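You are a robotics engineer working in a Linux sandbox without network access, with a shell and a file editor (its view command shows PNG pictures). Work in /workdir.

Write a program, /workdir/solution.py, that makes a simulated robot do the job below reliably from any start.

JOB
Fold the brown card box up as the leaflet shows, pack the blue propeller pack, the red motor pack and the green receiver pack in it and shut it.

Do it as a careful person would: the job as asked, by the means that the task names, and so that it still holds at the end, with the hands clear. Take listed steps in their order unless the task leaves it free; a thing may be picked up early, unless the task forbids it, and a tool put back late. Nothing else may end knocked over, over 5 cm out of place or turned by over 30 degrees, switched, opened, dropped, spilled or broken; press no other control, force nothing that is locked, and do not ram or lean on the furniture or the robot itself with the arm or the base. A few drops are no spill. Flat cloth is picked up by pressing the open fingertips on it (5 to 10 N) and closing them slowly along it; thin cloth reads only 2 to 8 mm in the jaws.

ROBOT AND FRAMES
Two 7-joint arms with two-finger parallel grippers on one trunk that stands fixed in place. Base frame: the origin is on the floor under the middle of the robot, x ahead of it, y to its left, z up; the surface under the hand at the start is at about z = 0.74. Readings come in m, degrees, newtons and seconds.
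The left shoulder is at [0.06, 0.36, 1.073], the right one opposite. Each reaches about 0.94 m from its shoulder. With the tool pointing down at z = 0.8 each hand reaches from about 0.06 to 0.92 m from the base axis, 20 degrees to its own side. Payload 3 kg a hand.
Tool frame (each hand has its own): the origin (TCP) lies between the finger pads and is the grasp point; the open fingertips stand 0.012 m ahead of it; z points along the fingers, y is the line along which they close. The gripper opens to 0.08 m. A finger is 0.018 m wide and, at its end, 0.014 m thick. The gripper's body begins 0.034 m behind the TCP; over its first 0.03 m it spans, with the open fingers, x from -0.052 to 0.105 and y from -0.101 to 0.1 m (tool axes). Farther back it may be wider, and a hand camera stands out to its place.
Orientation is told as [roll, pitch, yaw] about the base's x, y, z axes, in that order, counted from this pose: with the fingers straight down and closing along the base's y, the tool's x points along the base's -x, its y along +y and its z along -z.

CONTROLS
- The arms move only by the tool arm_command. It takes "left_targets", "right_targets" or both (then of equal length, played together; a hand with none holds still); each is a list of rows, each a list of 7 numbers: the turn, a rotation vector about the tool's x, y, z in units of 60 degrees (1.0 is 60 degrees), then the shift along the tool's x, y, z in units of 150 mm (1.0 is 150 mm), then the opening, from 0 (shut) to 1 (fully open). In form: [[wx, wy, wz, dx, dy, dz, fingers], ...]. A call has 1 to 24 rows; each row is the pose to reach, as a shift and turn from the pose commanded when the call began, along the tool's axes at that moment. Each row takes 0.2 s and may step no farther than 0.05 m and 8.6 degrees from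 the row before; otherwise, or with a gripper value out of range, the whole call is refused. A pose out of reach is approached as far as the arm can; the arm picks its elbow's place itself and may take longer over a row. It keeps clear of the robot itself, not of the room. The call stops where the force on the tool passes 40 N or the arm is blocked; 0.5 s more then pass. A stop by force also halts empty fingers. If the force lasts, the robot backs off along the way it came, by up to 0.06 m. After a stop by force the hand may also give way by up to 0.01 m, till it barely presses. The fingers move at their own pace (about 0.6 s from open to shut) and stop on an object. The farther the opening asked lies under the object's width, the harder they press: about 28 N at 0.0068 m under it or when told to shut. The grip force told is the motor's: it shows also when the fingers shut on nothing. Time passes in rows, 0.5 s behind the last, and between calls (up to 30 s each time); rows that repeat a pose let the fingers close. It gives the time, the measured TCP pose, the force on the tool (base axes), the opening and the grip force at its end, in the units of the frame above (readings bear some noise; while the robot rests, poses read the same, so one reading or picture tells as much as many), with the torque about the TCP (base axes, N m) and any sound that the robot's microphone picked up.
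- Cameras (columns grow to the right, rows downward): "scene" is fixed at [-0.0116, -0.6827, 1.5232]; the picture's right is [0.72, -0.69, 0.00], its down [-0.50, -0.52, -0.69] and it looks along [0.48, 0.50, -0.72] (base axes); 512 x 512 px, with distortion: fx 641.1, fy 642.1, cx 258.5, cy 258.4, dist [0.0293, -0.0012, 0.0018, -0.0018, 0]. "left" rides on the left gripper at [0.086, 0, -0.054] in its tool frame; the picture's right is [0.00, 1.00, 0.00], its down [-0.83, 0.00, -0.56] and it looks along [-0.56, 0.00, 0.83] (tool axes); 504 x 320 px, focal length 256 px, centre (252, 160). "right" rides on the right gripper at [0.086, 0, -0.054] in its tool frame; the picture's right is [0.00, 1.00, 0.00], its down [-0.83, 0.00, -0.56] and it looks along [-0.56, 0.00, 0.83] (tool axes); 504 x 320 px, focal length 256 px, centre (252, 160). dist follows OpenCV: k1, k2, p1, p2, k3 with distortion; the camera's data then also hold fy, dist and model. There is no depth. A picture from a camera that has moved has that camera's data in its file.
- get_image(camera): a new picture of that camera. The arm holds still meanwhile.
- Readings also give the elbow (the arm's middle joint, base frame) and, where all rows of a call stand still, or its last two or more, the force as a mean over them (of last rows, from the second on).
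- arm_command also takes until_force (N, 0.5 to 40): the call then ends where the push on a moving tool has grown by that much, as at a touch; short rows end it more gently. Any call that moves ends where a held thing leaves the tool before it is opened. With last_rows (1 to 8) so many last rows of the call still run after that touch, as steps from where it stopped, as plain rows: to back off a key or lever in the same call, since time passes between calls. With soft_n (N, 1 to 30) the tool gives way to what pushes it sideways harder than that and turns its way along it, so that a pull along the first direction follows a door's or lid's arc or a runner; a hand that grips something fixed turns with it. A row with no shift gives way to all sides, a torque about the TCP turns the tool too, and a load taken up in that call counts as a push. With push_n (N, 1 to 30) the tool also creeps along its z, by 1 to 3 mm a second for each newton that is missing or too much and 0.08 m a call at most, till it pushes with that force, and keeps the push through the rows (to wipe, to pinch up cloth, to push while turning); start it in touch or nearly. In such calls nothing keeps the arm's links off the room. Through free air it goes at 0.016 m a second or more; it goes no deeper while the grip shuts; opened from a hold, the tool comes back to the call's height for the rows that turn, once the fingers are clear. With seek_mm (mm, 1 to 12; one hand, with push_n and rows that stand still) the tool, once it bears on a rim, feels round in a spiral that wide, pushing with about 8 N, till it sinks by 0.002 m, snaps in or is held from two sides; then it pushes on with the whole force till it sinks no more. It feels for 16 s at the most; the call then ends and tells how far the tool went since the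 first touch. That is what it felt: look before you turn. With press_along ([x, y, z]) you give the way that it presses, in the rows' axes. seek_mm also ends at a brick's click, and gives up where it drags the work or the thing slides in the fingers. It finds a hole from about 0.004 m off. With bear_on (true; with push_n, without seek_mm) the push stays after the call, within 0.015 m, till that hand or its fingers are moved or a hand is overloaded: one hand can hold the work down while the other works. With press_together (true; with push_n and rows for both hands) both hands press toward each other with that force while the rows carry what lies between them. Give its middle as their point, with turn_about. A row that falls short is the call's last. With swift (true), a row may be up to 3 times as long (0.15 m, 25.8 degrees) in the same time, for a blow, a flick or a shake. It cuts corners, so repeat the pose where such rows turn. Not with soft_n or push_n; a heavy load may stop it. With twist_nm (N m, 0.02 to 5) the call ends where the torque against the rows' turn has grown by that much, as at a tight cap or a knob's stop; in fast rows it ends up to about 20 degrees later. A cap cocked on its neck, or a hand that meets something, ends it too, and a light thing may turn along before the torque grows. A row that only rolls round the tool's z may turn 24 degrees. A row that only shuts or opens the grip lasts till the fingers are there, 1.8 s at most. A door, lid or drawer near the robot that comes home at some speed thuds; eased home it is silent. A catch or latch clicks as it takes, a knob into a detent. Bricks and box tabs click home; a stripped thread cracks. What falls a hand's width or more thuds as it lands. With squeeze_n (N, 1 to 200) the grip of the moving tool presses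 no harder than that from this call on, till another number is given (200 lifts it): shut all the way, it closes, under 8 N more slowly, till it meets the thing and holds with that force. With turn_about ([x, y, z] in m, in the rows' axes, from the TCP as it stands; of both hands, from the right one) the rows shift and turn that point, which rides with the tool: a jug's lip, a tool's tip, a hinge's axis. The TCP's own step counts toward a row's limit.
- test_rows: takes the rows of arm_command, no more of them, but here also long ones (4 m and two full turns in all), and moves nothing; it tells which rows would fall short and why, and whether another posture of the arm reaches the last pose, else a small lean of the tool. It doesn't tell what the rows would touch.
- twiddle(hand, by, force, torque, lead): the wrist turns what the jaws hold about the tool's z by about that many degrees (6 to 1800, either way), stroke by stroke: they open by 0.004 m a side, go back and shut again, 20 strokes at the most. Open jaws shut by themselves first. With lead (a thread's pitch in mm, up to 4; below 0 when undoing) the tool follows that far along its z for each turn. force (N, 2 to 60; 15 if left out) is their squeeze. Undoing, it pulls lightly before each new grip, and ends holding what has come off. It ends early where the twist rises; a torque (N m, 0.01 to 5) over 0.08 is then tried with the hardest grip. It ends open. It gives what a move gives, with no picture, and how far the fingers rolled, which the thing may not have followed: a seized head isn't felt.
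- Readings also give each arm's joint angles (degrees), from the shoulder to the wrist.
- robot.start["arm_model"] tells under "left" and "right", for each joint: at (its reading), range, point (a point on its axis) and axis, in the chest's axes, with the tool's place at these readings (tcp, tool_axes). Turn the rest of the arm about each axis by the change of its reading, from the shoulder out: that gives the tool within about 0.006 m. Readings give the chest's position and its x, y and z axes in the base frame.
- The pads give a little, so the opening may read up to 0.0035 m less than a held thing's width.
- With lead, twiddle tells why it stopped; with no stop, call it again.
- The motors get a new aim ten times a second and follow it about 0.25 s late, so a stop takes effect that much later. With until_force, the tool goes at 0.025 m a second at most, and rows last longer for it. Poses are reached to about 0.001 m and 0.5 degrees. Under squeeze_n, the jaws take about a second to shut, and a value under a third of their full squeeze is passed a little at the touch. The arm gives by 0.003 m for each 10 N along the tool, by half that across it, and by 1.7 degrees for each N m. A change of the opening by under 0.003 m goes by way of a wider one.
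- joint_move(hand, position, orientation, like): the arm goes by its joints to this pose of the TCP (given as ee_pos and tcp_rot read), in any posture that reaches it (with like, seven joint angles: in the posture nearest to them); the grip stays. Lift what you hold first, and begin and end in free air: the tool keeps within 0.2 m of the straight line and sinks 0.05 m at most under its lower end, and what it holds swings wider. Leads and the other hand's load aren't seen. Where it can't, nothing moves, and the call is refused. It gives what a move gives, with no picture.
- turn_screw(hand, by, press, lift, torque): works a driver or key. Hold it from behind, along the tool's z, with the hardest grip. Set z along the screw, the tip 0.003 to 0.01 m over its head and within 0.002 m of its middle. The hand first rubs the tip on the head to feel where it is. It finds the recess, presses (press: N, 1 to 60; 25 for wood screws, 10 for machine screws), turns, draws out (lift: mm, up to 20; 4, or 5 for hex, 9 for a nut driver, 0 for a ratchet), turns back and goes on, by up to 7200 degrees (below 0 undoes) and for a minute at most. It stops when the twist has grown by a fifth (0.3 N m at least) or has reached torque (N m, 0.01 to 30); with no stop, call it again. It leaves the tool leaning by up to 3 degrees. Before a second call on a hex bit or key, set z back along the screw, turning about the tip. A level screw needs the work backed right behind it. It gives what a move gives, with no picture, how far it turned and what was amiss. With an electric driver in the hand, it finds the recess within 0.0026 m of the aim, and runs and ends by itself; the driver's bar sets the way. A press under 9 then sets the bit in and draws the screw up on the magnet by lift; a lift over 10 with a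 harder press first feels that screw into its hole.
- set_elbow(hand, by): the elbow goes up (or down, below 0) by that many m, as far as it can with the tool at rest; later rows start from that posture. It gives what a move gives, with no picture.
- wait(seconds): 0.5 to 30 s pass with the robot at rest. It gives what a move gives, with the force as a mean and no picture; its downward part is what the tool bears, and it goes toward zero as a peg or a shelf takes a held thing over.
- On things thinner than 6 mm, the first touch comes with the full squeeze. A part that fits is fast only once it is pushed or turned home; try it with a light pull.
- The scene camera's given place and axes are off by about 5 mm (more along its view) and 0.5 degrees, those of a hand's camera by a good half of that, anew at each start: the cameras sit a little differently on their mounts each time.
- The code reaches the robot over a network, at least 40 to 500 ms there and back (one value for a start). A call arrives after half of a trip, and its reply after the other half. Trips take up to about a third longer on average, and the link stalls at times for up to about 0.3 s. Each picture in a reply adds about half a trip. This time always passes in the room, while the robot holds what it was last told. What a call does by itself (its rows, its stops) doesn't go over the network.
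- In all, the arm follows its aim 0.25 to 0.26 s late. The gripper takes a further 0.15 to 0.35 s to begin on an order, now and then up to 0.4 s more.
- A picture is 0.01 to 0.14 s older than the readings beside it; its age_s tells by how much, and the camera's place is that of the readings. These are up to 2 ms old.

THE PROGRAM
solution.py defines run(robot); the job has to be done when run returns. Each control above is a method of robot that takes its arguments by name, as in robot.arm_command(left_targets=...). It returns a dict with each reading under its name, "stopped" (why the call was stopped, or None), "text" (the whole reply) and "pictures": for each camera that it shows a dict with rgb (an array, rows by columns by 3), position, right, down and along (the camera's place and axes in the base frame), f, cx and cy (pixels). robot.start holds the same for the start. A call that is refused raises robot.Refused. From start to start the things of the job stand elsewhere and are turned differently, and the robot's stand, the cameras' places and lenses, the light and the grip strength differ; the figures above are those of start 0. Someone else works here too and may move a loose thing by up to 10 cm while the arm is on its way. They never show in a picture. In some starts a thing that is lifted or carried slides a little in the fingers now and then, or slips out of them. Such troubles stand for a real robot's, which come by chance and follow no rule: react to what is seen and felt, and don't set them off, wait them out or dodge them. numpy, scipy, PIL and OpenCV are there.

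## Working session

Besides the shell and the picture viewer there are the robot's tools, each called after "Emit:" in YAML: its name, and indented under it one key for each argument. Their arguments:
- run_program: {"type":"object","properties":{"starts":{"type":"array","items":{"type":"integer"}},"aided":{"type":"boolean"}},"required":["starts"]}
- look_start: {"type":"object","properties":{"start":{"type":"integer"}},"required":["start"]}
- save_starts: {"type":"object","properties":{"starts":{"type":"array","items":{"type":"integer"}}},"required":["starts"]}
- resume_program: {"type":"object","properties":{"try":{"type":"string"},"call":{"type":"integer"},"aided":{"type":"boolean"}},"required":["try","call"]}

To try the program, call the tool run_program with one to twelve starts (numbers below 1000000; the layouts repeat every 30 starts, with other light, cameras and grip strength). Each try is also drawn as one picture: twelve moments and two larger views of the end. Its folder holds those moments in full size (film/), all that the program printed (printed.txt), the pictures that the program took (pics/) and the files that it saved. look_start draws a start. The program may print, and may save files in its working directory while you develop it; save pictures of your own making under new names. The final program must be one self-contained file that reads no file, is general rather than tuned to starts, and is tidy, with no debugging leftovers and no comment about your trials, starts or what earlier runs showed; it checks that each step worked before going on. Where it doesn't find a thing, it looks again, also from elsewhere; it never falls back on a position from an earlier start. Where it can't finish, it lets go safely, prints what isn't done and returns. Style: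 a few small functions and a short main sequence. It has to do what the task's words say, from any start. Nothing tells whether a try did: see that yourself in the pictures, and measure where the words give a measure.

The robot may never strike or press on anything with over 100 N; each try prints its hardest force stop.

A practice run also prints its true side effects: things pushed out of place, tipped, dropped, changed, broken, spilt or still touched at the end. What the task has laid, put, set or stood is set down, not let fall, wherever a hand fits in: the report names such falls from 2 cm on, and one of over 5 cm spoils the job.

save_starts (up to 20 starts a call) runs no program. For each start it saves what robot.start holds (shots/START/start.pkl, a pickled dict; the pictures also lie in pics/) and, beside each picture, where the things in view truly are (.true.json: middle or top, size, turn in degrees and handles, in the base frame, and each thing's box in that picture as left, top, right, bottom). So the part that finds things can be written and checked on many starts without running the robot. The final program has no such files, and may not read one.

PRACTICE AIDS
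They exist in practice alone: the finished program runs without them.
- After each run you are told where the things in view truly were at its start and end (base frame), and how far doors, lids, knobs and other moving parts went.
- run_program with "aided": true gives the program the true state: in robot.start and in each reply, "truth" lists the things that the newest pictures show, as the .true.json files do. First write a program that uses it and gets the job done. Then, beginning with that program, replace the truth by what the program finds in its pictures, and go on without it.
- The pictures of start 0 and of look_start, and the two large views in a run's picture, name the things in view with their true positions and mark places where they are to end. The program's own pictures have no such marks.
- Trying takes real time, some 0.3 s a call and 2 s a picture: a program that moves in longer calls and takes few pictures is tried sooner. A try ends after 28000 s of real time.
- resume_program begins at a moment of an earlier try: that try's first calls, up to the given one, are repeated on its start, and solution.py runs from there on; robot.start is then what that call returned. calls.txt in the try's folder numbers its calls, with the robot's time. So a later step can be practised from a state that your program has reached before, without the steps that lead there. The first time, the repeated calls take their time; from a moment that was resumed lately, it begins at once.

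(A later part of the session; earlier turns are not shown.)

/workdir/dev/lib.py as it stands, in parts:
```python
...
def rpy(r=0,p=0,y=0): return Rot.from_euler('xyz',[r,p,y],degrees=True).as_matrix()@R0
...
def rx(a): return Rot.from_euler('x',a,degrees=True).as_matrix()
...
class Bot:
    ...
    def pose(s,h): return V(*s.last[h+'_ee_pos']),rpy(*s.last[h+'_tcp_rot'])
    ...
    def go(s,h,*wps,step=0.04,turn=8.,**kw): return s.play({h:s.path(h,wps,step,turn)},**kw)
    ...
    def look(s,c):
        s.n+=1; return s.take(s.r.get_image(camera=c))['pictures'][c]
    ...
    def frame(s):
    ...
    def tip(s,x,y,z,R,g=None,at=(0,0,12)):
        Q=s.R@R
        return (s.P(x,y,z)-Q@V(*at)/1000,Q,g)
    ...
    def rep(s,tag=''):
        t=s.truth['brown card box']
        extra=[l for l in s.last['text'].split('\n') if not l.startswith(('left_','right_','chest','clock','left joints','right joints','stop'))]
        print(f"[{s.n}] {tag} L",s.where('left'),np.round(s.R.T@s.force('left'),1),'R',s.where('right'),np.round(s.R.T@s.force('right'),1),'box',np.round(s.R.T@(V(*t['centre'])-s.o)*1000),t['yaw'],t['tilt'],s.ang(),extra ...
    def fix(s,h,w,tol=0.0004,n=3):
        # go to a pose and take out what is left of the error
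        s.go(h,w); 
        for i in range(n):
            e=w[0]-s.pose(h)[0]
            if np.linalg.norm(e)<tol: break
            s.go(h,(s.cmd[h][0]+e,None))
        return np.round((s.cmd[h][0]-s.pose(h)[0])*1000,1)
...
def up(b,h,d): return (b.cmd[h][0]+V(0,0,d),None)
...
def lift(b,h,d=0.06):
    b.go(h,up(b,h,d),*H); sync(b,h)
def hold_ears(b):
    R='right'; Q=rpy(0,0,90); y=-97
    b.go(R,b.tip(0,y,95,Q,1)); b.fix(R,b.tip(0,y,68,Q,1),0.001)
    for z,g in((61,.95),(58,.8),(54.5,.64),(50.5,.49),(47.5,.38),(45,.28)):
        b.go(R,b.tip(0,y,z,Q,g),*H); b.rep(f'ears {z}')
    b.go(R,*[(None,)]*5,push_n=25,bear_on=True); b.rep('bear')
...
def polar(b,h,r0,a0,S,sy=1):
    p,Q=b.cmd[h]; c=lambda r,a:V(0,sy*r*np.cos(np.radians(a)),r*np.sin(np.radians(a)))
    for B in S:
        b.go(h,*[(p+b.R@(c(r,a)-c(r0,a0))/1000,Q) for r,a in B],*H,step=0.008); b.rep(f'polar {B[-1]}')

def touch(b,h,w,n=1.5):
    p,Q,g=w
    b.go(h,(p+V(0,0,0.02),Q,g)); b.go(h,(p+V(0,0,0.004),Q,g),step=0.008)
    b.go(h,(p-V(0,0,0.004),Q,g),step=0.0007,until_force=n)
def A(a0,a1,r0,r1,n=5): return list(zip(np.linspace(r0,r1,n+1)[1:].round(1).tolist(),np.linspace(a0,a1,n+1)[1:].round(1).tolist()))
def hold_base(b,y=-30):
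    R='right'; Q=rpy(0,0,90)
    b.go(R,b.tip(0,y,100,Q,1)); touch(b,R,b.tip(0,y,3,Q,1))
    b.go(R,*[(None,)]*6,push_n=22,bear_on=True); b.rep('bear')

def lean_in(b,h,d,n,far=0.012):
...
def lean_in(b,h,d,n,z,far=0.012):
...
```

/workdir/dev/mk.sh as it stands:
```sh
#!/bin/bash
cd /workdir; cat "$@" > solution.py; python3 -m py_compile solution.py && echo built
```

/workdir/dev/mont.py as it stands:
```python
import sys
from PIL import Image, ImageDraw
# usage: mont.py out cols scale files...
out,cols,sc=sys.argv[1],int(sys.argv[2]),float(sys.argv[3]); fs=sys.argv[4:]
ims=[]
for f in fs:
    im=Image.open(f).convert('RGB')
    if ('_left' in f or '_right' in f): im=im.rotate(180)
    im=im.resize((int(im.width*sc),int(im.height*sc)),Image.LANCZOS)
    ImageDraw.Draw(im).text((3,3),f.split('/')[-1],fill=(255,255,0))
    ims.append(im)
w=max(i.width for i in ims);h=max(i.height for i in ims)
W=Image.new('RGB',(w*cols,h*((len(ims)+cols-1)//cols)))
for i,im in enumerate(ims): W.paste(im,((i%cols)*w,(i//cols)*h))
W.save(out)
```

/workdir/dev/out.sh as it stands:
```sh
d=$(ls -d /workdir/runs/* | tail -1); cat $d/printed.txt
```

Emit:
resume_program:
  try: "runs/026_start0"
  call: 98
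  aided: true

```text
start 0: the program ran to its end; ended at 225 s after 35 calls; force stops 0; side effects: spares box is still touched; spares box inner is still touched; spares box right side is still touched; picture: runs/032_start0/film.png
truly, at the start (base frame, m): brown card box middle [0.48, -0.162, 0.741], turned -178.0 degrees; blue propeller pack middle [0.34, 0.184, 0.749], turned -122.0 degrees; brown card box inside top [0.48, -0.164, 0.743], turned -178.0 degrees; red motor pack middle [0.422, 0.145, 0.75], turned 77.0 degrees; green receiver pack middle [0.606, 0.153, 0.748], turned 20.0 degrees; box leaflet middle [0.699, -0.17, 0.873], turned -90.0 degrees; brown card box left side middle [0.577, -0.159, 0.741], turned to -0.0 degrees (shut 90.0, open 0.0); brown card box left back ear middle [0.581, -0.27, 0.741], turned to 0.0 degrees (shut 90.0, open 0.0); brown card box back wall middle [0.484, -0.274, 0.741], turned to -0.0 degrees (shut 90.0, open 0.0); brown card box left front ear middle [0.573, -0.046, 0.741], turned to -0.0 degrees (shut 90.0, open 0.0); brown card box inner wall middle [0.473, 0.007, 0.741], turned to 0.0 degrees (shut 90.0, open 0.0); brown card box front wall middle [0.476, -0.05, 0.741], turned to -0.0 degrees (shut 90.0, open 0.0); brown card box right side middle [0.383, -0.166, 0.741], turned to -0.0 degrees (shut 90.0, open 0.0); brown card box wall top middle [0.475, -0.021, 0.741], turned to -0.0 degrees (shut 90.0, open 0.0); brown card box right back ear middle [0.387, -0.277, 0.741], turned to 0.0 degrees (shut 90.0, open 0.0); brown card box left lid wing middle [0.575, -0.382, 0.741], turned to 0.0 degrees (shut 90.0, open 0.0)
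truly, at the end (base frame, m): brown card box middle [0.46, -0.166, 0.741], turned -179.0 degrees; brown card box inside top [0.46, -0.167, 0.743], turned -179.0 degrees; brown card box inner wall middle [0.457, -0.07, 0.799], turned to 29.4 degrees (shut 90.0, open 0.0); brown card box wall top middle [0.457, -0.047, 0.783], turned to 70.1 degrees (shut 90.0, open 0.0); brown card box front wall middle [0.457, -0.062, 0.761], turned to 48.3 degrees (shut 90.0, open 0.0); brown card box right front ear middle [0.405, -0.08, 0.775], turned to 82.0 degrees (shut 90.0, open 0.0); brown card box left front ear middle [0.513, -0.079, 0.777], turned to 85.7 degrees (shut 90.0, open 0.0); brown card box right side middle [0.38, -0.168, 0.766], turned to 70.5 degrees (shut 90.0, open 0.0); brown card box back wall middle [0.463, -0.278, 0.741], turned to 0.1 degrees (shut 90.0, open 0.0); brown card box right back ear middle [0.408, -0.259, 0.775], turned to 72.3 degrees (shut 90.0, open 0.0); brown card box left side middle [0.542, -0.164, 0.765], turned to 65.9 degrees (shut 90.0, open 0.0); brown card box left back ear middle [0.52, -0.257, 0.776], turned to 69.5 degrees (shut 90.0, open 0.0); brown card box lid middle [0.466, -0.385, 0.742], turned to -0.1 degrees (shut 90.0, open 0.0); brown card box right lid wing middle [0.379, -0.39, 0.742], turned to 0.3 degrees (shut 90.0, open 0.0); brown card box left lid wing middle [0.553, -0.386, 0.742], turned to 0.2 degrees (shut 90.0, open 0.0); box leaflet middle [0.699, -0.17, 0.873], turned -90.0 degrees
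truly, parts that move: brown card box left side turns from 90 (shut) to 0 (open) degrees: -0 at the start, -0 to 65.9 on the way, 65.9 at the end; brown card box left back ear turns from 90 (shut) to 0 (open) degrees: 0 at the start, 0 to 69.6 on the way, 69.5 at the end; brown card box back wall turns from 90 (shut) to 0 (open) degrees: -0 at the start, -0.1 to 0.1 on the way, 0.1 at the end; brown card box left front ear turns from 90 (shut) to 0 (open) degrees: -0 at the start, -0 to 85.7 on the way, 85.7 at the end; brown card box inner wall turns from 90 (shut) to 0 (open) degrees: 0 at the start, 0 to 30 on the way, 29.4 at the end; brown card box front wall turns from 90 (shut) to 0 (open) degrees: -0 at the start, -0.1 to 48.3 on the way, 48.3 at the end; brown card box right side turns from 90 (shut) to 0 (open) degrees: -0 at the start, -0 to 71.3 on the way, 70.5 at the end; brown card box wall top turns from 90 (shut) to 0 (open) degrees: -0 at the start, -0 to 70.1 on the way, 70.1 at the end
=72 rfe=70 lfe=70 rs=71 lbe=70 ls=63 
[20] lean L [  1.4 202.2   1.5] [-0.6  5.9 -0.3] R [ -0.4 -28.    3.2] [-3.2 -3.2 21. ] box [0. 1. 1.] -178.0 0 rbe=72 rfe=70 lfe=70 rs=71 lbe=70 ls=63 
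[21] lean L [  1.3 202.2   1.9] [ 1.   7.3 -0.4] R [ -0.4 -28.1   3.2] [-3.6 -3.2 21.1] box [0. 1. 1.] -178.0 0 rbe=72 rfe=70 lfe=70 rs=71 lbe=70 ls=63 
[22] polar (56.4, 15.0) L [  2.  200.6  16.4] [-0.2  9.8  0.9] R [ -0.2 -28.3   3.2] [-3.8 -3.8 20.9] box [ 0. -0.  1.] -179.0 0 rbe=72 iw=6 wt=6 fw=3 rfe=70 lfe=70 rs=71 lbe=70 ls=63 
[23] polar (56.0, 30.0) L [  2.2 194.1  30.4] [0.2 9.  2.4] R [ -0.1 -28.4   3.2] [-3.9 -3.9 21.2] box [ 1. -0.  1.] -179.0 0 rbe=72 iw=16 wt=17 rfe=70 lfe=70 rs=71 lbe=70 ls=63 
[24] polar (55.5, 42.0) L [  1.8 186.   40. ] [0.7 8.1 5.1] R [ -0.1 -28.4   3.2] [-3.7 -3.8 21.2] box [ 1. -0.  1.] -179.0 0 rbe=72 iw=23 wt=24 rfe=70 lfe=70 rs=71 lbe=70 ls=63 
[25] polar (55.0, 52.0) L [  2.  178.   46.6] [1.3 5.5 3. ] R [ -0.1 -28.5   3.2] [-3.7 -4.1 21.2] box [ 1. -0.  1.] -179.0 0 rbe=72 iw=30 wt=28 rfe=70 lfe=70 rs=71 lbe=70 ls=63 
[26] released L [ -0.2 208.6   6.2] [ 0.2 -0.2 -0.2] R [  0.3 -28.3   3. ] [-3.8 -3.6 21.1] box [ 1. -0.  1.] -178.0 0 rbe=72 iw=10 wt=9 rfe=70 lfe=70 rs=71 lbe=70 ls=63 
[28] up (102.0, 25.0) L [  0.3 187.5  33.6] [-0.6  3.6  1.6] R [  0.3 -28.3   3. ] [-3.5 -3.8 20.9] box [ 1. -0.  1.] -178.0 0 rbe=72 iw=23 wt=22 rfe=70 lfe=70 rs=71 lbe=70 ls=63 
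[29] up (99.0, 40.0) L [  1.  171.   53.6] [-1.   2.9  1.1] R [  0.4 -28.3   3. ] [-3.3 -3.4 21.1] box [ 1. -0.  1.] -179.0 0 rbe=72 iw=29 wt=29 fw=10 rfe=70 lfe=70 rs=71 lbe=70 ls=63 
[30] up (96.0, 55.0) L [  0.4 151.2  68.4] [0.1 2.  1.2] R [  0.4 -28.2   3. ] [-3.3 -3.3 21. ] box [ 1. -0.  1.] -179.0 0 rbe=72 iw=30 wt=36 fw=21 rfe=70 lfe=70 rs=70 lbe=70 ls=63 
[31] up (92.0, 70.0) L [  0.5 126.9  75.3] [0.1 2.2 1.4] R [  0.4 -28.2   3. ] [-3.2 -3.5 21. ] box [ 1. -0.  1.] -179.0 0 rbe=72 iw=30 wt=45 fw=34 rfe=70 lfe=70 rs=70 lbe=70 ls=63 
[32] up (84.0, 80.0) L [  0.8 110.   72.4] [0.1 1.8 1.6] R [  0.5 -28.2   3. ] [-3.  -3.4 20.7] box [ 1. -0.  1.] -179.0 0 rbe=72 iw=29 wt=60 fw=40 rfe=70 lfe=70 rs=70 lbe=70 ls=63 
[33] up (75.0, 90.0) L [ 1.3 93.8 67.9] [-0.5  2.5  8.3] R [  0.5 -28.2   3. ] [-2.6 -3.4 20.4] box [ 1. -0.  1.] -179.0 0 rbe=72 iw=29 wt=70 fw=48 rfe=82 lfe=86 rs=70 lbe=70 ls=66 
[35] end L [ 1.3 93.8 67.9] [-0.5  2.5  8.3] R [  0.5 -28.2   3. ] [-2.6 -3.4 20.4] box [ 1. -0.  1.] -179.0 0 rbe=72 iw=29 wt=70 fw=48 rfe=82 lfe=86 rs=70 lbe=70 ls=66
```

```bash
cd /workdir; dev/out.sh | head -12
```

```text
[3] start L [ -1.  228.6 111.3] [-0.   0.2 -0.3] R [   0.8 -181.5   96.9] [-0.5  0.1  0.4] box [ 0. -0.  2.] -179.0 0 rbe=72 rfe=71 lfe=70 lbe=70 
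[9] bear L [  1.3 215.4  99.3] [-0.2  0.1  0.1] R [ -0.6 -28.3   3.3] [-4.9 -2.2 19.9] box [ 0. -0.  1.] -179.0 0 rbe=72 rfe=71 lfe=70 rs=71 lbe=70 ls=63 
[13] table L [  0.9 208.8   0.5] [-0.1  0.9  0.1] R [ -0.5 -28.1   3.3] [-4.  -3.8 20.9] box [ 0. -0.  1.] -178.0 0 rbe=72 rfe=71 lfe=70 rs=71 lbe=70 ls=63 
[15] lean L [  1.3 206.7   0.9] [-0.  -0.2  0.1] R [ -0.5 -28.1   3.3] [-3.7 -3.4 21.2] box [0. 1. 1.] -178.0 0 rbe=72 rfe=70 lfe=70 rs=71 lbe=70 ls=63 
[16] lean L [  1.4 204.4   1.5] [ 0.2 -0.2  0.1] R [ -0.5 -28.1   3.3] [-3.8 -3.2 20.8] box [0. 1. 1.] -178.0 0 rbe=72 rfe=70 lfe=70 rs=71 lbe=70 ls=63 
[17] lean L [  1.7 202.4   0.8] [0.3 0.2 0.1] R [ -0.4 -28.    3.2] [-3.5 -3.4 21.2] box [0. 1. 1.] -178.0 0 rbe=72 rfe=70 lfe=70 rs=71 lbe=70 ls=63 
[18] lean L [  1.6 202.3   0.6] [1.4 4.3 0.1] R [ -0.4 -28.    3.2] [-3.6 -3.6 20.9] box [0. 1. 1.] -178.0 0 rbe=72 rfe=70 lfe=70 rs=71 lbe=70 ls=63 
[19] lean L [  1.5 202.2   1.1] [-0.3  6.2 -0.1] R [ -0.4 -28.    3.2] [-3.3 -3.3 20.6] box [0. 1. 1.] -178.0 0 rbe=72 rfe=70 lfe=70 rs=71 lbe=70 ls=63 
[20] lean L [  1.4 202.2   1.5] [-0.6  5.9 -0.3] R [ -0.4 -28.    3.2] [-3.2 -3.2 21. ] box [0. 1. 1.] -178.0 0 rbe=72 rfe=70 lfe=70 rs=71 lbe=70 ls=63 
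[21] lean L [  1.3 202.2   1.9] [ 1.   7.3 -0.4] R [ -0.4 -28.1   3.2] [-3.6 -3.2 21.1] box [0. 1. 1.] -178.0 0 rbe=72 rfe=70 lfe=70 rs=71 lbe=70 ls=63 
[22] polar (56.4, 15.0) L [  2.  200.6  16.4] [-0.2  9.8  0.9] R [ -0.2 -28.3   3.2] [-3.8 -3.8 20.9] box [ 0. -0.  1.] -179.0 0 rbe=72 iw=6 wt=6 fw=3 rfe=70 lfe=70 rs=71 lbe=70 ls=63 
[23] polar (56.0, 30.0) L [  2.2 194.1  30.4] [0.2 9.  2.4] R [ -0.1 -28.4   3.2] [-3.9 -3.9 21.2] box [ 1. -0.  1.] -179.0 0 rbe=72 iw=16 wt=17 rfe=70 lfe=70 rs=71 lbe=70 ls=63 
```

```bash
cd /workdir; cat >> dev/lib.py <<'E'

def raise_front(b):
    L='left'; at=(-9,0,12); Q=lambda lean=0:rx(-lean)@rpy(0,0,-90)
    F=lambda y,z,lean=0:b.tip(0,y,z,Q(lean),0,at)
    C=lambda r,a,dz=0,lean=0:F(86.5+r*np.cos(np.radians(a)),1.5+r*np.sin(np.radians(a))+dz,lean)
    touch(b,L,F(199,0)); b.rep('table')
    z=b.pose(L)[0][2]+0.0007; b.go(L,up(b,L,0.0008))
    assert lean_in(b,L,(0,-1,0),6,z)>5
    polar(b,L,56.5,0,[A(0,15,56.5,56.4)+A(15,30,56.4,56)+A(30,42,56,55.5,4)+A(42,52,55.5,55,4)])
    b.go(L,F(192,32),F(200,16),F(200,6),F(188,9),*H,step=0.008); b.rep('regrip')
    for B in (A(15,25,103,100),A(25,40,100,99),A(40,55,99,99)):
        b.go(L,*[C(r,a,-12,max(0,a-25)*0.5) for r,a in B],*H,step=0.008); b.rep(f'up {B[-1]}')
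    for B in (A(50,70,89,89),A(70,90,89,89),A(90,104,89,89)):
        b.go(L,*[C(r,a,0,15+(a-50)*0.2) for r,a in B],*H,step=0.008); b.rep(f'up {B[-1]}')
    b.go(L,*[C(89,a,0,25) for a in(90,75,60)],F(165,50,25),F(150,28,25),*H,step=0.012); b.rep('released'); b.look('left')
    for B in (A(38,70,43,43),A(70,95,43,43),A(95,115,43,43)):
        b.go(L,*[C(r,a,0,25) for r,a in B],*H,step=0.008); b.rep(f'low {B[-1]}')
    b.go(L,*[C(43,a,0,25) for a in(100,85,70,55)],F(165,35,25),F(175,80,0),*H,step=0.012); b.look('left'); b.rep('released')
def roll(b):
    L='left'; Q=rpy()
    # back corner of the leading finger at (y,z), opening w
    F=lambda y,z,w=40:b.tip(0,y+14+w/2,z,Q,w/80)
    b.go(L,F(155,75)); b.look('left'); b.rep('ready')
    for P in ([(120,72)],[(100,72)],[(80,72)],[(60,70)],[(45,63)],[(38,54)],[(36,45)],[(37,35)],[(39,25)],[(42,17,34)],[(50,15,26)],[(56,15,20)],[(60,15,16)],[(63,15,12)],[(70,15,0)]):
        b.go(L,*[F(*p) for p in P],*H,*H,step=0.005); b.rep(f'roll {P[-1]} {b.last["left_gripper_width"]}')
    b.look('left')
    b.go(L,F(54,15,30),*H,*H); b.rep('open')
    b.go(L,F(54,90,30)); b.look('left'); b.rep('up')
E
cat > dev/e22.py <<'E'
def run(robot):
    b=Bot(robot); L,R='left','right'
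    lift(b,R,0.1); b.look('left'); b.look('right'); b.frame(); b.rep('start')
    b.go(L,b.tip(0,215,100,rpy(0,0,-90),0))
    hold_base(b,-42)
    b.look('left')
    raise_front(b)
    lift(b,R,0.1); b.look('right'); b.frame()
    hold_ears(b)
    roll(b)
    lift(b,R,0.1); b.look('right'); b.look('left'); b.look('scene'); b.rep('end')
E
dev/mk.sh dev/lib.py dev/e22.py
```

```text
built
```

Emit:
resume_program:
  try: "runs/026_start0"
  call: 98
  aided: true

```text
start 0: the program ran to its end; ended at 291 s after 72 calls; force stops 11, the hardest at 51 N; side effects: spares box inner is still touched; picture: runs/033_start0/film.png
truly, at the start (base frame, m): brown card box middle [0.48, -0.162, 0.741], turned -178.0 degrees; blue propeller pack middle [0.34, 0.184, 0.749], turned -122.0 degrees; brown card box inside top [0.48, -0.164, 0.743], turned -178.0 degrees; red motor pack middle [0.422, 0.145, 0.75], turned 77.0 degrees; green receiver pack middle [0.606, 0.153, 0.748], turned 20.0 degrees; box leaflet middle [0.699, -0.17, 0.873], turned -90.0 degrees; brown card box left side middle [0.577, -0.159, 0.741], turned to -0.0 degrees (shut 90.0, open 0.0); brown card box left back ear middle [0.581, -0.27, 0.741], turned to 0.0 degrees (shut 90.0, open 0.0); brown card box back wall middle [0.484, -0.274, 0.741], turned to -0.0 degrees (shut 90.0, open 0.0); brown card box left front ear middle [0.573, -0.046, 0.741], turned to -0.0 degrees (shut 90.0, open 0.0); brown card box inner wall middle [0.473, 0.007, 0.741], turned to 0.0 degrees (shut 90.0, open 0.0); brown card box front wall middle [0.476, -0.05, 0.741], turned to -0.0 degrees (shut 90.0, open 0.0); brown card box right side middle [0.383, -0.166, 0.741], turned to -0.0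 degrees (shut 90.0, open 0.0); brown card box wall top middle [0.475, -0.021, 0.741], turned to -0.0 degrees (shut 90.0, open 0.0); brown card box right back ear middle [0.387, -0.277, 0.741], turned to 0.0 degrees (shut 90.0, open 0.0); brown card box left lid wing middle [0.575, -0.382, 0.741], turned to 0.0 degrees (shut 90.0, open 0.0)
truly, at the end (base frame, m): brown card box middle [0.457, -0.169, 0.741], turned -178.0 degrees; blue propeller pack middle [0.34, 0.184, 0.749], turned -122.0 degrees; brown card box inside top [0.457, -0.171, 0.743], turned -178.0 degrees; red motor pack middle [0.422, 0.145, 0.75], turned 77.0 degrees; green receiver pack middle [0.606, 0.153, 0.748], turned 20.0 degrees; brown card box inner wall middle [0.455, -0.085, 0.81], turned to 11.6 degrees (shut 90.0, open 0.0); brown card box wall top middle [0.454, -0.064, 0.791], turned to 61.5 degrees (shut 90.0, open 0.0); brown card box front wall middle [0.455, -0.072, 0.765], turned to 65.3 degrees (shut 90.0, open 0.0); brown card box left front ear middle [0.506, -0.08, 0.774], turned to 80.7 degrees (shut 90.0, open 0.0); brown card box right front ear middle [0.405, -0.083, 0.774], turned to 81.5 degrees (shut 90.0, open 0.0); brown card box left back ear middle [0.517, -0.268, 0.773], turned to 54.1 degrees (shut 90.0, open 0.0); brown card box right back ear middle [0.408, -0.264, 0.773], turned to 69.0 degrees (shut 90.0, open 0.0); brown card box left side middle [0.536, -0.167, 0.766], turned to 73.0 degrees (shut 90.0, open 0.0); brown card box right side middle [0.379, -0.172, 0.766], turned to 75.0 degrees (shut 90.0, open 0.0); brown card box back wall middle [0.46, -0.282, 0.741], turned to 0.0 degrees (shut 90.0, open 0.0); brown card box lid middle [0.463, -0.389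, 0.741], turned to -0.0 degrees (shut 90.0, open 0.0)
truly, parts that move: brown card box left side turns from 90 (shut) to 0 (open) degrees: -0 at the start, -0 to 91.7 on the way, 73 at the end; brown card box left back ear turns from 90 (shut) to 0 (open) degrees: 0 at the start, 0 to 69.6 on the way, 54.1 at the end; brown card box back wall turns from 90 (shut) to 0 (open) degrees: -0 at the start, -0.1 to 1.4 on the way, 0 at the end; brown card box left front ear turns from 90 (shut) to 0 (open) degrees: -0 at the start, -0 to 148 on the way, 80.7 at the end; brown card box inner wall turns from 90 (shut) to 0 (open) degrees: 0 at the start, -19.2 to 24.9 on the way, 11.6 at the end; brown card box front wall turns from 90 (shut) to 0 (open) degrees: -0 at the start, -0.1 to 110.9 on the way, 65.3 at the end; brown card box right side turns from 90 (shut) to 0 (open) degrees: -0 at the start, -0 to 92 on the way, 75 at the end; brown card box wall top turns from 90 (shut) to 0 (open) degrees: -0 at the start, -20.4 to 87.4 on the way, 61.5 at the end
-177.0 0 rbe=62 iw=25 wt=72 fw=90 rfe=90 lfe=90 rs=92 lbe=58 ls=90 
  stop: row 6 (left hand): the force on the tool passed its limit at 51 
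[58] roll (39, 25) 0.0397 L [ 1.  67.3 54.2] [-2.7 -1.5  9.4] R [   2.8 -101.7   43.3] [-1.3 -1.8  4.1] box [0. 1. 1.] -177.0 0 rbe=63 iw=21 wt=74 fw=89 rfe=90 lfe=90 rs=92 lbe=58 ls=88 
  stop: row 5 (left hand): the force on the tool passed its limit at 44 
[59] roll (42, 17, 34) 0.0487 L [ 1.  67.6 52.9] [0.3 0.8 0.4] R [   3.  -101.4   43.8] [ 0.2 -0.7  1.3] box [0. 1. 1.] -177.0 0 rbe=63 iw=19 wt=76 fw=90 rfe=90 lfe=90 rs=91 lbe=58 ls=89 
  stop: row 6 (left hand): the force on the tool passed its limit at 47 
[60] roll (50, 15, 26) 0.0257 L [ 3.3 67.6 55.2] [ 0.8 -1.1  3.5] R [   2.9 -101.3   44.4] [0.4 0.3 2. ] box [ 0. -1.  1.] -177.0 0 rbe=65 iw=14 wt=79 fw=89 rfe=90 lfe=90 rs=91 lbe=60 ls=89 
  stop: row 6 (left hand): the force on the tool passed its limit at 46 
[61] roll (56, 15, 20) 0.0197 L [ 3.4 67.6 55. ] [-1.7  0.   4.6] R [   3.1 -101.4   44.4] [0.8 0.5 0.5] box [ 0. -1.  1.] -177.0 0 rbe=65 iw=12 wt=80 fw=90 rfe=90 lfe=90 rs=91 lbe=60 ls=89 
  stop: row 6 (left hand): the force on the tool passed its limit at 47 
[62] roll (60, 15, 16) 0.0158 L [ 4.  68.5 55.1] [-2.4  0.6  6.5] R [   3.3 -101.3   44.3] [-0.3 -1.3  1.3] box [ 0. -1.  1.] -177.0 0 rbe=65 iw=12 wt=82 fw=90 rfe=90 lfe=90 rs=91 lbe=59 ls=89 
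  stop: row 6 (left hand): the force on the tool passed its limit at 48 
[63] roll (63, 15, 12) 0.0117 L [ 4.3 69.5 55.1] [-0.5 -0.3  6.5] R [   3.1 -101.3   44.4] [ 0.2 -0.1  0. ] box [ 0. -1.  1.] -177.0 0 rbe=65 iw=12 wt=82 fw=90 rfe=90 lfe=90 rs=91 lbe=59 ls=89 
  stop: row 6 (left hand): the force on the tool passed its limit at 45 
[64] roll (70, 15, 0) 0.0138 L [ 5.5 71.1 55.1] [0.1 0.6 6.5] R [   3.4 -101.3   45.1] [0.3 0.8 1.4] box [ 0. -5.  1.] -178.0 0 rbe=69 iw=11 wt=87 fw=82 rfe=89 lfe=89 rs=90 lbe=62 ls=89 
  stop: row 2 (left hand): the force on the tool passed its limit at 48 
[66] open L [ 7.3 70.9 54.8] [-1.8  3.3  8.3] R [   3.6 -101.4   44.2] [ 0.1 -0.2 -0.4] box [ 0. -3.  1.] -179.0 0 rbe=69 iw=12 wt=82 fw=91 rfe=94 lfe=95 rs=88 lbe=54 ls=88 
[68] up L [-0.9 82.9 87.1] [ 0.3 -0.3  0.3] R [   3.5 -101.5   44.4] [-0.3 -0.5  0.2] box [-3. -3.  1.] -178.0 0 rbe=69 iw=11 wt=60 fw=70 rfe=87 lfe=82 rs=87 lbe=54 ls=73 
[72] end L [-1.2 83.1 87.2] [-0.1  0.2  0.6] R [  4.3 -99.8 144.4] [-0.2 -0.1  0.5] box [-3. -3.  1.] -178.0 0 rbe=69 iw=12 wt=62 fw=65 rfe=82 lfe=81 rs=75 lbe=54 ls=73
```

```bash
cd /workdir; dev/out.sh | head -32
```

```text
[3] start L [ -1.  228.6 111.3] [-0.   0.2 -0.3] R [   0.8 -181.5   96.9] [-0.5  0.1  0.4] box [ 0. -0.  2.] -179.0 0 rbe=72 rfe=71 lfe=70 lbe=70 
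[9] bear L [  1.  215.3  99. ] [-0.1  0.2  0. ] R [ -0.3 -40.2   3.3] [-4.2 -2.3 20.2] box [ 0. -0.  1.] -179.0 0 rbe=72 rfe=71 lfe=70 rs=71 lbe=70 ls=63 
[13] table L [  0.5 208.5   0.5] [-0.3  0.2  0.7] R [ -0.2 -40.1   3.3] [-3.8 -2.4 21.2] box [0. 1. 1.] -178.0 0 rbe=72 rfe=71 lfe=70 rs=71 lbe=70 ls=63 
[15] lean L [  0.8 207.    1.1] [-0.2 -0.1 -0.1] R [ -0.2 -40.1   3.3] [-3.7 -2.2 21.2] box [0. 1. 1.] -178.0 0 rbe=72 rfe=70 lfe=70 rs=71 lbe=70 ls=63 
[16] lean L [  1.1 205.2   1.4] [-0.1 -0.3 -0.2] R [ -0.1 -40.    3.3] [-4.  -2.3 21.2] box [0. 1. 1.] -178.0 0 rbe=72 rfe=70 lfe=70 rs=71 lbe=70 ls=63 
[17] lean L [  1.6 203.    0.7] [-0.2  0.1 -0.1] R [ -0.1 -40.    3.2] [-3.8 -1.8 21.5] box [0. 1. 1.] -178.0 0 rbe=72 rfe=70 lfe=70 rs=71 lbe=70 ls=63 
[18] lean L [  1.7 202.3   1. ] [0.2 3.2 0.1] R [ -0.1 -40.    3.2] [-3.6 -2.4 21.4] box [0. 1. 1.] -178.0 0 rbe=72 rfe=70 lfe=70 rs=71 lbe=70 ls=63 
[19] lean L [  1.6 202.3   0.9] [ 1.7  4.8 -0.1] R [ -0.1 -40.    3.2] [-3.8 -2.2 21.4] box [0. 1. 1.] -178.0 0 rbe=72 rfe=70 lfe=70 rs=71 lbe=70 ls=63 
[20] lean L [  1.5 202.2   1.5] [1.2 4.5 0. ] R [ -0.1 -40.    3.2] [-3.8 -2.2 21.6] box [0. 1. 1.] -178.0 0 rbe=72 rfe=70 lfe=70 rs=71 lbe=70 ls=63 
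[21] lean L [  1.5 202.1   1.1] [-0.3  6.3 -0.2] R [  0.  -40.1   3.2] [-3.7 -2.2 21.3] box [0. 1. 1.] -178.0 0 rbe=72 rfe=70 lfe=70 rs=71 lbe=70 ls=63 
[22] polar (55.0, 52.0) L [  1.9 179.   46.2] [-0.3  5.9  4.2] R [  0.1 -40.3   3.2] [-3.3 -2.9 20.8] box [ 0. -0.  1.] -178.0 0 rbe=72 iw=24 wt=33 rfe=70 lfe=70 rs=71 lbe=70 ls=63 
[23] regrip L [  1.  198.8   9.4] [-0.4  3.5  0.6] R [  0.1 -40.3   3.2] [-3.3 -3.  21.3] box [ 0. -0.  1.] -178.0 0 rbe=72 iw=9 wt=14 rfe=70 lfe=70 rs=71 lbe=70 ls=63 
[24] up (100.0, 25.0) L [  0.4 186.3  31.8] [-1.1  2.8  1.3] R [  0.2 -40.3   3.2] [-3.1 -2.6 21.1] box [ 0. -0.  1.] -178.0 0 rbe=72 iw=18 wt=27 fw=3 rfe=70 lfe=70 rs=71 lbe=70 ls=63 
[25] up (99.0, 40.0) L [  0.4 172.5  51.9] [-0.2  2.  -0.6] R [  0.3 -40.3   3.2] [-2.9 -2.9 21.2] box [ 0. -0.  1.] -178.0 0 rbe=72 iw=18 wt=28 fw=15 rfe=70 lfe=70 rs=71 lbe=70 ls=63 
[26] up (99.0, 55.0) L [  0.7 152.2  68. ] [ 0.2  1.5 -0.3] R [  0.3 -40.3   3.2] [-2.8 -2.8 21. ] box [ 0. -0.  1.] -178.0 0 rbe=72 iw=19 wt=29 fw=30 rfe=70 lfe=70 rs=71 lbe=70 ls=63 
[27] up (89.0, 70.0) L [  0.5 125.4  82. ] [-0.1  1.5  0.4] R [  0.4 -40.1   3.3] [-2.8 -2.7 20.9] box [ 0. -0.  1.] -178.0 0 rbe=72 iw=18 wt=28 fw=51 rfe=73 lfe=70 rs=70 lbe=70 ls=63 
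[28] up (89.0, 90.0) L [ 1.  94.9 87.6] [-0.7  1.4  1.8] R [  0.4 -40.1   3.3] [-3.  -2.4 21. ] box [ 1. -0.  1.] -178.0 0 rbe=72 iw=18 wt=27 fw=71 rfe=82 lfe=80 rs=70 lbe=70 ls=63 
[29] up (89.0, 104.0) L [ 0.2 73.9 84.2] [0.5 0.9 1.8] R [  0.4 -40.1   3.3] [-2.7 -2.5 20.9] box [ 1. -0.  1.] -178.0 0 rbe=72 iw=18 wt=27 fw=85 rfe=91 lfe=93 rs=70 lbe=70 ls=63 
[30] released L [  2.  158.4  23.8] [0.1 0.1 0.1] R [  0.4 -40.    3.3] [-2.6 -0.7 20.8] box [ 1. -0.  1.] -178.0 0 rbe=72 iw=9 wt=14 fw=42 rfe=71 lfe=70 rs=70 lbe=70 ls=63 
[32] low (43.0, 70.0) L [  0.4 109.2  38.7] [-0.2  1.9 -0.7] R [  0.5 -40.    3.3] [-2.2 -0.3 20.7] box [ 1. -0.  1.] -178.0 0 rbe=72 iw=4 wt=7 fw=72 rfe=83 lfe=81 rs=70 lbe=70 ls=63 
[33] low (43.0, 95.0) L [ 1.3 92.3 40.6] [-1.2  6.1  2.3] R [  0.5 -40.1   3.3] [-2.2 -1.  20.8] box [ 1. -0.  1.] -178.0 0 rbe=72 iw=-2 wt=-13 fw=95 rfe=105 lfe=101 rs=70 lbe=70 ls=63 
[34] low (43.0, 115.0) L [ 1.7 80.4 38.4] [-2.7 10.7  5.7] R [  0.6 -40.4   3.1] [-2.9 -2.2 22. ] box [ 1. -0.  1.] -179.0 0 rbe=72 iw=-13 wt=-20 fw=111 rfe=151 lfe=148 rs=59 lbe=70 ls=58 
[36] released L [ -0.  184.9  79.2] [0.2 0.4 0. ] R [  0.7 -40.4   3.1] [-3.1 -2.1 22.7] box [ 1. -0.  1.] -179.0 0 rbe=72 fw=55 rfe=79 lfe=78 rs=59 lbe=70 ls=57 
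[41] ears 61 L [ -1.  185.4  79. ] [-0.  -0.2 -0.2] R [  1.5 -97.4  62.7] [-1.  -1.8  6.2] box [0. 0. 1.] -179.0 0 rbe=72 fw=55 rfe=79 lfe=78 rs=61 lbe=69 ls=59 
[42] ears 58 L [ -1.  185.4  79. ] [-0.1 -0.3 -0.3] R [  1.5 -97.6  59.7] [-0.9 -1.7  7.7] box [0. 0. 1.] -179.0 0 rbe=72 fw=55 rfe=79 lfe=78 rs=67 lbe=68 ls=64 
[43] ears 54.5 L [ -1.  185.4  79. ] [ 0.2 -0.3  0.1] R [  1.2 -97.5  56.7] [ 0.3 -2.1  8.8] box [0. 0. 1.] -179.0 0 rbe=72 fw=55 rfe=79 lfe=78 rs=72 lbe=68 ls=71 
[44] ears 50.5 L [ -1.  185.4  79. ] [-0.   0.1 -0.3] R [  1.1 -97.1  52.6] [-0.5 -2.   9.5] box [0. 0. 1.] -179.0 0 rbe=72 fw=54 rfe=79 lfe=78 rs=78 lbe=68 ls=77 
[45] ears 47.5 L [ -1.  185.4  79. ] [ 0.   0.2 -0. ] R [  1.1 -97.1  49.5] [-0.8 -1.8  8.1] box [0. 0. 2.] -179.0 0 rbe=72 fw=51 rfe=81 lfe=80 rs=83 lbe=68 ls=81 
[46] ears 45 L [ -0.9 185.4  79. ] [-0.5  0.4  0.2] R [  0.7 -97.2  46.3] [ 0.1 -1.6  6.9] box [0. 0. 1.] -179.0 0 rbe=71 fw=51 rfe=84 lfe=84 rs=86 lbe=68 ls=86 
[47] bear L [ -1.2 185.5  79.1] [ 0.  -0.1  0.1] R [  1.2 -98.9  40.8] [-2.  -5.8 17.8] box [0. 1. 3.] -178.0 1 bw=1 rbe=70 fw=51 rfe=88 lfe=86 rs=91 lbe=67 ls=89 
[49] ready L [  2.  188.8  74.7] [ 0.6 -0.6 -0.8] R [  1.7 -98.8  39.1] [-3.6 -7.5 24.1] box [0. 2. 3.] -178.0 1 bw=1 rbe=69 fw=53 rfe=89 lfe=88 rs=92 lbe=65 ls=91 
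[50] roll (120, 72) 0.0381 L [  1.2 154.9  78.5] [-6.5  9.7 18.4] R [  1.6 -99.1  39. ] [-3.5 -8.3 25.4] box [0. 2. 1.] -178.0 0 rbe=67 iw=-19 wt=-20 fw=91 rfe=90 lfe=91 rs=92 lbe=64 ls=92 
```

```bash
cd /workdir; dev/out.sh | sed -n 32,46p; ls runs/033_start0/pics; grep -n "" runs/033_start0/calls.txt | sed -n '120,150p'
```

```text
[50] roll (120, 72) 0.0381 L [  1.2 154.9  78.5] [-6.5  9.7 18.4] R [  1.6 -99.1  39. ] [-3.5 -8.3 25.4] box [0. 2. 1.] -178.0 0 rbe=67 iw=-19 wt=-20 fw=91 rfe=90 lfe=91 rs=92 lbe=64 ls=92 
[51] roll (100, 72) 0.039 L [  2.1 131.2  88.1] [-6.6  6.8 35.7] R [  1.7 -99.2  39.1] [-3.2 -8.2 24.5] box [0. 2. 1.] -178.0 0 rbe=67 iw=-10 wt=-1 fw=91 rfe=90 lfe=91 rs=92 lbe=63 ls=92 
  stop: row 3 (left hand): the force on the tool passed its limit at 42 
[52] roll (80, 72) 0.0396 L [  2.7 121.5  87.3] [0.4 0.2 0. ] R [   2.8 -101.4   41.3] [ 0.3 -4.7  6.6] box [1. 4. 3.] -178.0 1 bw=1 rbe=63 wt=5 fw=90 rfe=90 lfe=90 rs=92 lbe=59 ls=91 
[53] roll (60, 70) 0.0394 L [ 0.1 95.1 72.2] [1.9 3.4 1.8] R [   3.  -100.8   41.4] [-1.  -3.6  9.2] box [-1.  5.  2.] -178.0 1 rbe=63 iw=14 wt=49 fw=90 rfe=90 lfe=90 rs=92 lbe=58 ls=91 
[54] roll (45, 63) 0.0396 L [-0.1 79.5 64.5] [0.2 2.4 1.8] R [   3.  -100.6   41.5] [-1.4 -2.6  9.4] box [-1.  5.  2.] -177.0 0 rbe=62 iw=13 wt=66 fw=90 rfe=90 lfe=90 rs=92 lbe=57 ls=91 
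[55] roll (38, 54) 0.0396 L [ 0.2 72.3 55.8] [0.5 2.2 3.6] R [   3.  -100.6   41.4] [-1.3 -3.2  9.2] box [-1.  5.  1.] -177.0 0 rbe=62 iw=20 wt=70 fw=90 rfe=90 lfe=90 rs=92 lbe=57 ls=91 
  stop: row 3 (left hand): the force on the tool passed its limit at 40 
[56] roll (36, 45) 0.0405 L [-0.2 70.9 53.9] [0.8 2.4 3.8] R [   3.2 -100.9   42.4] [ 0.6 -1.6  2.9] box [-1.  5.  1.] -177.0 0 rbe=62 iw=24 wt=70 fw=90 rfe=90 lfe=90 rs=92 lbe=57 ls=91 
  stop: row 5 (left hand): the force on the tool passed its limit at 47 
[57] roll (37, 35) 0.045 L [ 1.1 68.7 52.4] [ 1.  -0.4  3. ] R [   3.  -101.    42.9] [ 1.  -0.9  3.2] box [0. 1. 1.] -177.0 0 rbe=62 iw=25 wt=72 fw=90 rfe=90 lfe=90 rs=92 lbe=58 ls=90 
  stop: row 6 (left hand): the force on the tool passed its limit at 51 
[58] roll (39, 25) 0.0397 L [ 1.  67.3 54.2] [-2.7 -1.5  9.4] R [   2.8 -101.7   43.3] [-1.3 -1.8  4.1] box [0. 1. 1.] -177.0 0 rbe=63 iw=21 wt=74 fw=89 rfe=90 lfe=90 rs=92 lbe=58 ls=88 
  stop: row 5 (left hand): the force on the tool passed its limit at 44 
[59] roll (42, 17, 34) 0.0487 L [ 1.  67.6 52.9] [0.3 0.8 0.4] R [   3.  -101.4   43.8] [ 0.2 -0.7  1.3] box [0. 1. 1.] -177.0 0 rbe=63 iw=19 wt=76 fw=90 rfe=90 lfe=90 rs=91 lbe=58 ls=89 
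127_left.json
127_left.png
129_left.json
129_left.png
130_right.json
130_right.png
138_left.json
138_left.png
163_left.json
163_left.png
168_left.json
168_left.png
171_right.json
171_right.png
183_left.json
183_left.png
201_left.json
201_left.png
204_left.json
204_left.png
206_right.json
206_right.png
207_left.json
207_left.png
208_scene.json
208_scene.png
120:120 204.2 s arm_command
121:121 207.5 s arm_command
122:122 209.9 s arm_command
123:123 212.0 s arm_command
124:124 214.2 s arm_command
125:125 216.3 s arm_command
126:126 218.5 s arm_command
127:127 220.6 s arm_command
128:128 224.4 s arm_command
129:129 224.6 s get_image
130:130 227.7 s arm_command
131:131 229.8 s arm_command
132:132 232.0 s arm_command
133:133 235.9 s arm_command
134:134 236.2 s get_image
135:135 238.0 s arm_command
136:136 238.3 s get_image
137:137 239.6 s arm_command
138:138 240.7 s arm_command
139:139 242.5 s arm_command
140:140 243.9 s arm_command
141:141 245.2 s arm_command
142:142 246.6 s arm_command
143:143 247.9 s arm_command
144:144 249.3 s arm_command
145:145 251.0 s arm_command
146:146 254.1 s arm_command
147:147 254.4 s get_image
148:148 257.6 s arm_command
149:149 260.0 s arm_command
150:150 261.3 s arm_command
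```

```bash
cd /workdir; python3 dev/mont.py /tmp/m.png 3 1.0 $(ls runs/033_start0/pics/*.png | tail -9)
```

```text
(no output)
```

View /tmp/m.png

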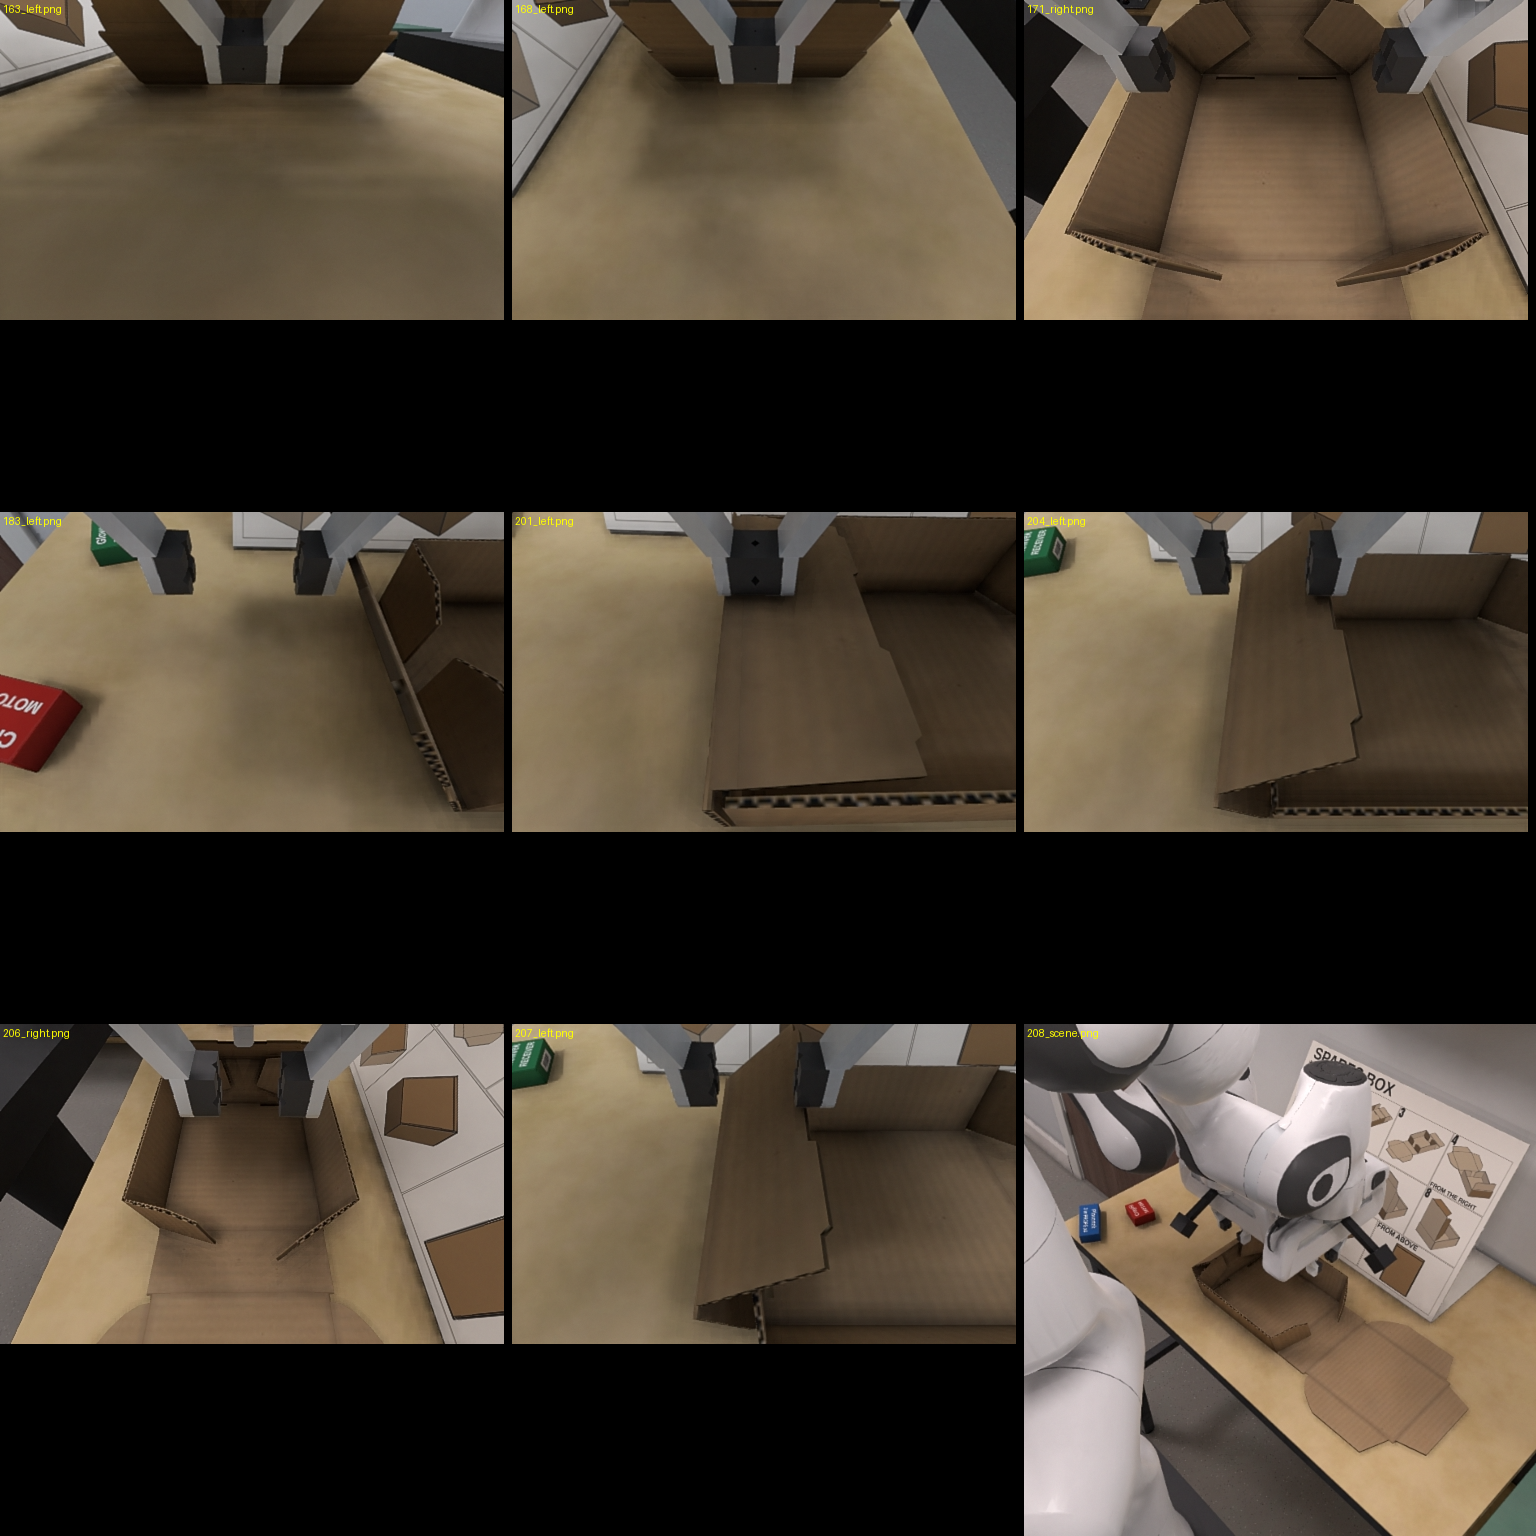

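```bash
cd /workdir; cat >> dev/lib.py <<'E'

def raise_front(b):
    L='left'; at=(-9,0,12); Q=lambda lean=0:rx(-lean)@rpy(0,0,-90)
    F=lambda y,z,lean=0:b.tip(0,y,z,Q(lean),0,at)
    C=lambda r,a,dz=0,lean=0:F(86.5+r*np.cos(np.radians(a)),1.5+r*np.sin(np.radians(a))+dz,lean)
    touch(b,L,F(199,0)); b.rep('table')
    z=b.pose(L)[0][2]+0.0007; b.go(L,up(b,L,0.0008))
    assert lean_in(b,L,(0,-1,0),6,z)>5
    polar(b,L,56.5,0,[A(0,15,56.5,56.4)+A(15,30,56.4,56)+A(30,42,56,55.5,4)+A(42,52,55.5,55,4)])
    b.go(L,F(192,32),F(200,16),F(200,6),F(188,9),*H,step=0.008); b.rep('regrip')
    b.go(L,*[C(r,a,-12,max(0,a-25)*0.5) for r,a in A(15,25,103,100)+A(25,40,100,99)+A(40,55,99,99)],*H,step=0.008); b.rep('up')
    b.go(L,*[C(r,a,0,15+(a-50)*0.2) for r,a in A(50,114,89,89,14)],*H,step=0.008); b.rep('up')
    b.go(L,*[C(92,a,0,25) for a in(100,85,70,55)],F(170,70,20),F(175,80,0),*H,step=0.015); b.rep('released')
def hold_ears(b):
    R='right'; Q=rpy(0,0,90); y=-96
    b.go(R,b.tip(0,y,95,Q,1)); b.fix(R,b.tip(0,y,68,Q,1),0.001)
    for z,g in((61,.95),(58,.8),(54.5,.64),(50.5,.49),(47.5,.38),(45,.3)):
        b.go(R,b.tip(0,y,z,Q,g),*H); b.rep(f'ears {z}')
    b.go(R,*[(None,)]*5,push_n=14,bear_on=True); b.rep('bear')
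def roll(b):
    L='left'; Q=rpy()
    F=lambda y,z,w=48:b.tip(0,y+14+w/2,z,Q,w/80)
    C=lambda y,z,S:[(y+r*np.cos(np.radians(a)),z+r*np.sin(np.radians(a))) for r,a in S]
    b.go(L,F(165,75)); b.look('left'); b.rep('ready')
    for P in (C(86.5,1.5,A(45,65,99,95)),C(86.5,1.5,A(65,85,95,92)),C(86.5,1.5,A(85,107,92,88)),C(83,54,A(125,155,38.5,40)),C(83,54,A(155,180,40,40)),
              [(38,45,48)],[(37,35,44)],[(38,26,41)],[(42,19,36)],[(50,18,26)],[(57,18,18)],[(62,18,12)],[(69,18,0)]):
        b.go(L,*[F(*p) for p in P],*H,*H,step=0.008); b.rep(f'roll {np.round(P[-1])} {b.last["left_gripper_width"]}')
    b.look('left')
    b.go(L,F(54,18,30),*H,*H); b.rep('open')
    b.go(L,F(54,120,30)); b.look('left'); b.rep('up')
E
dev/mk.sh dev/lib.py dev/e22.py
```

```text
built
```

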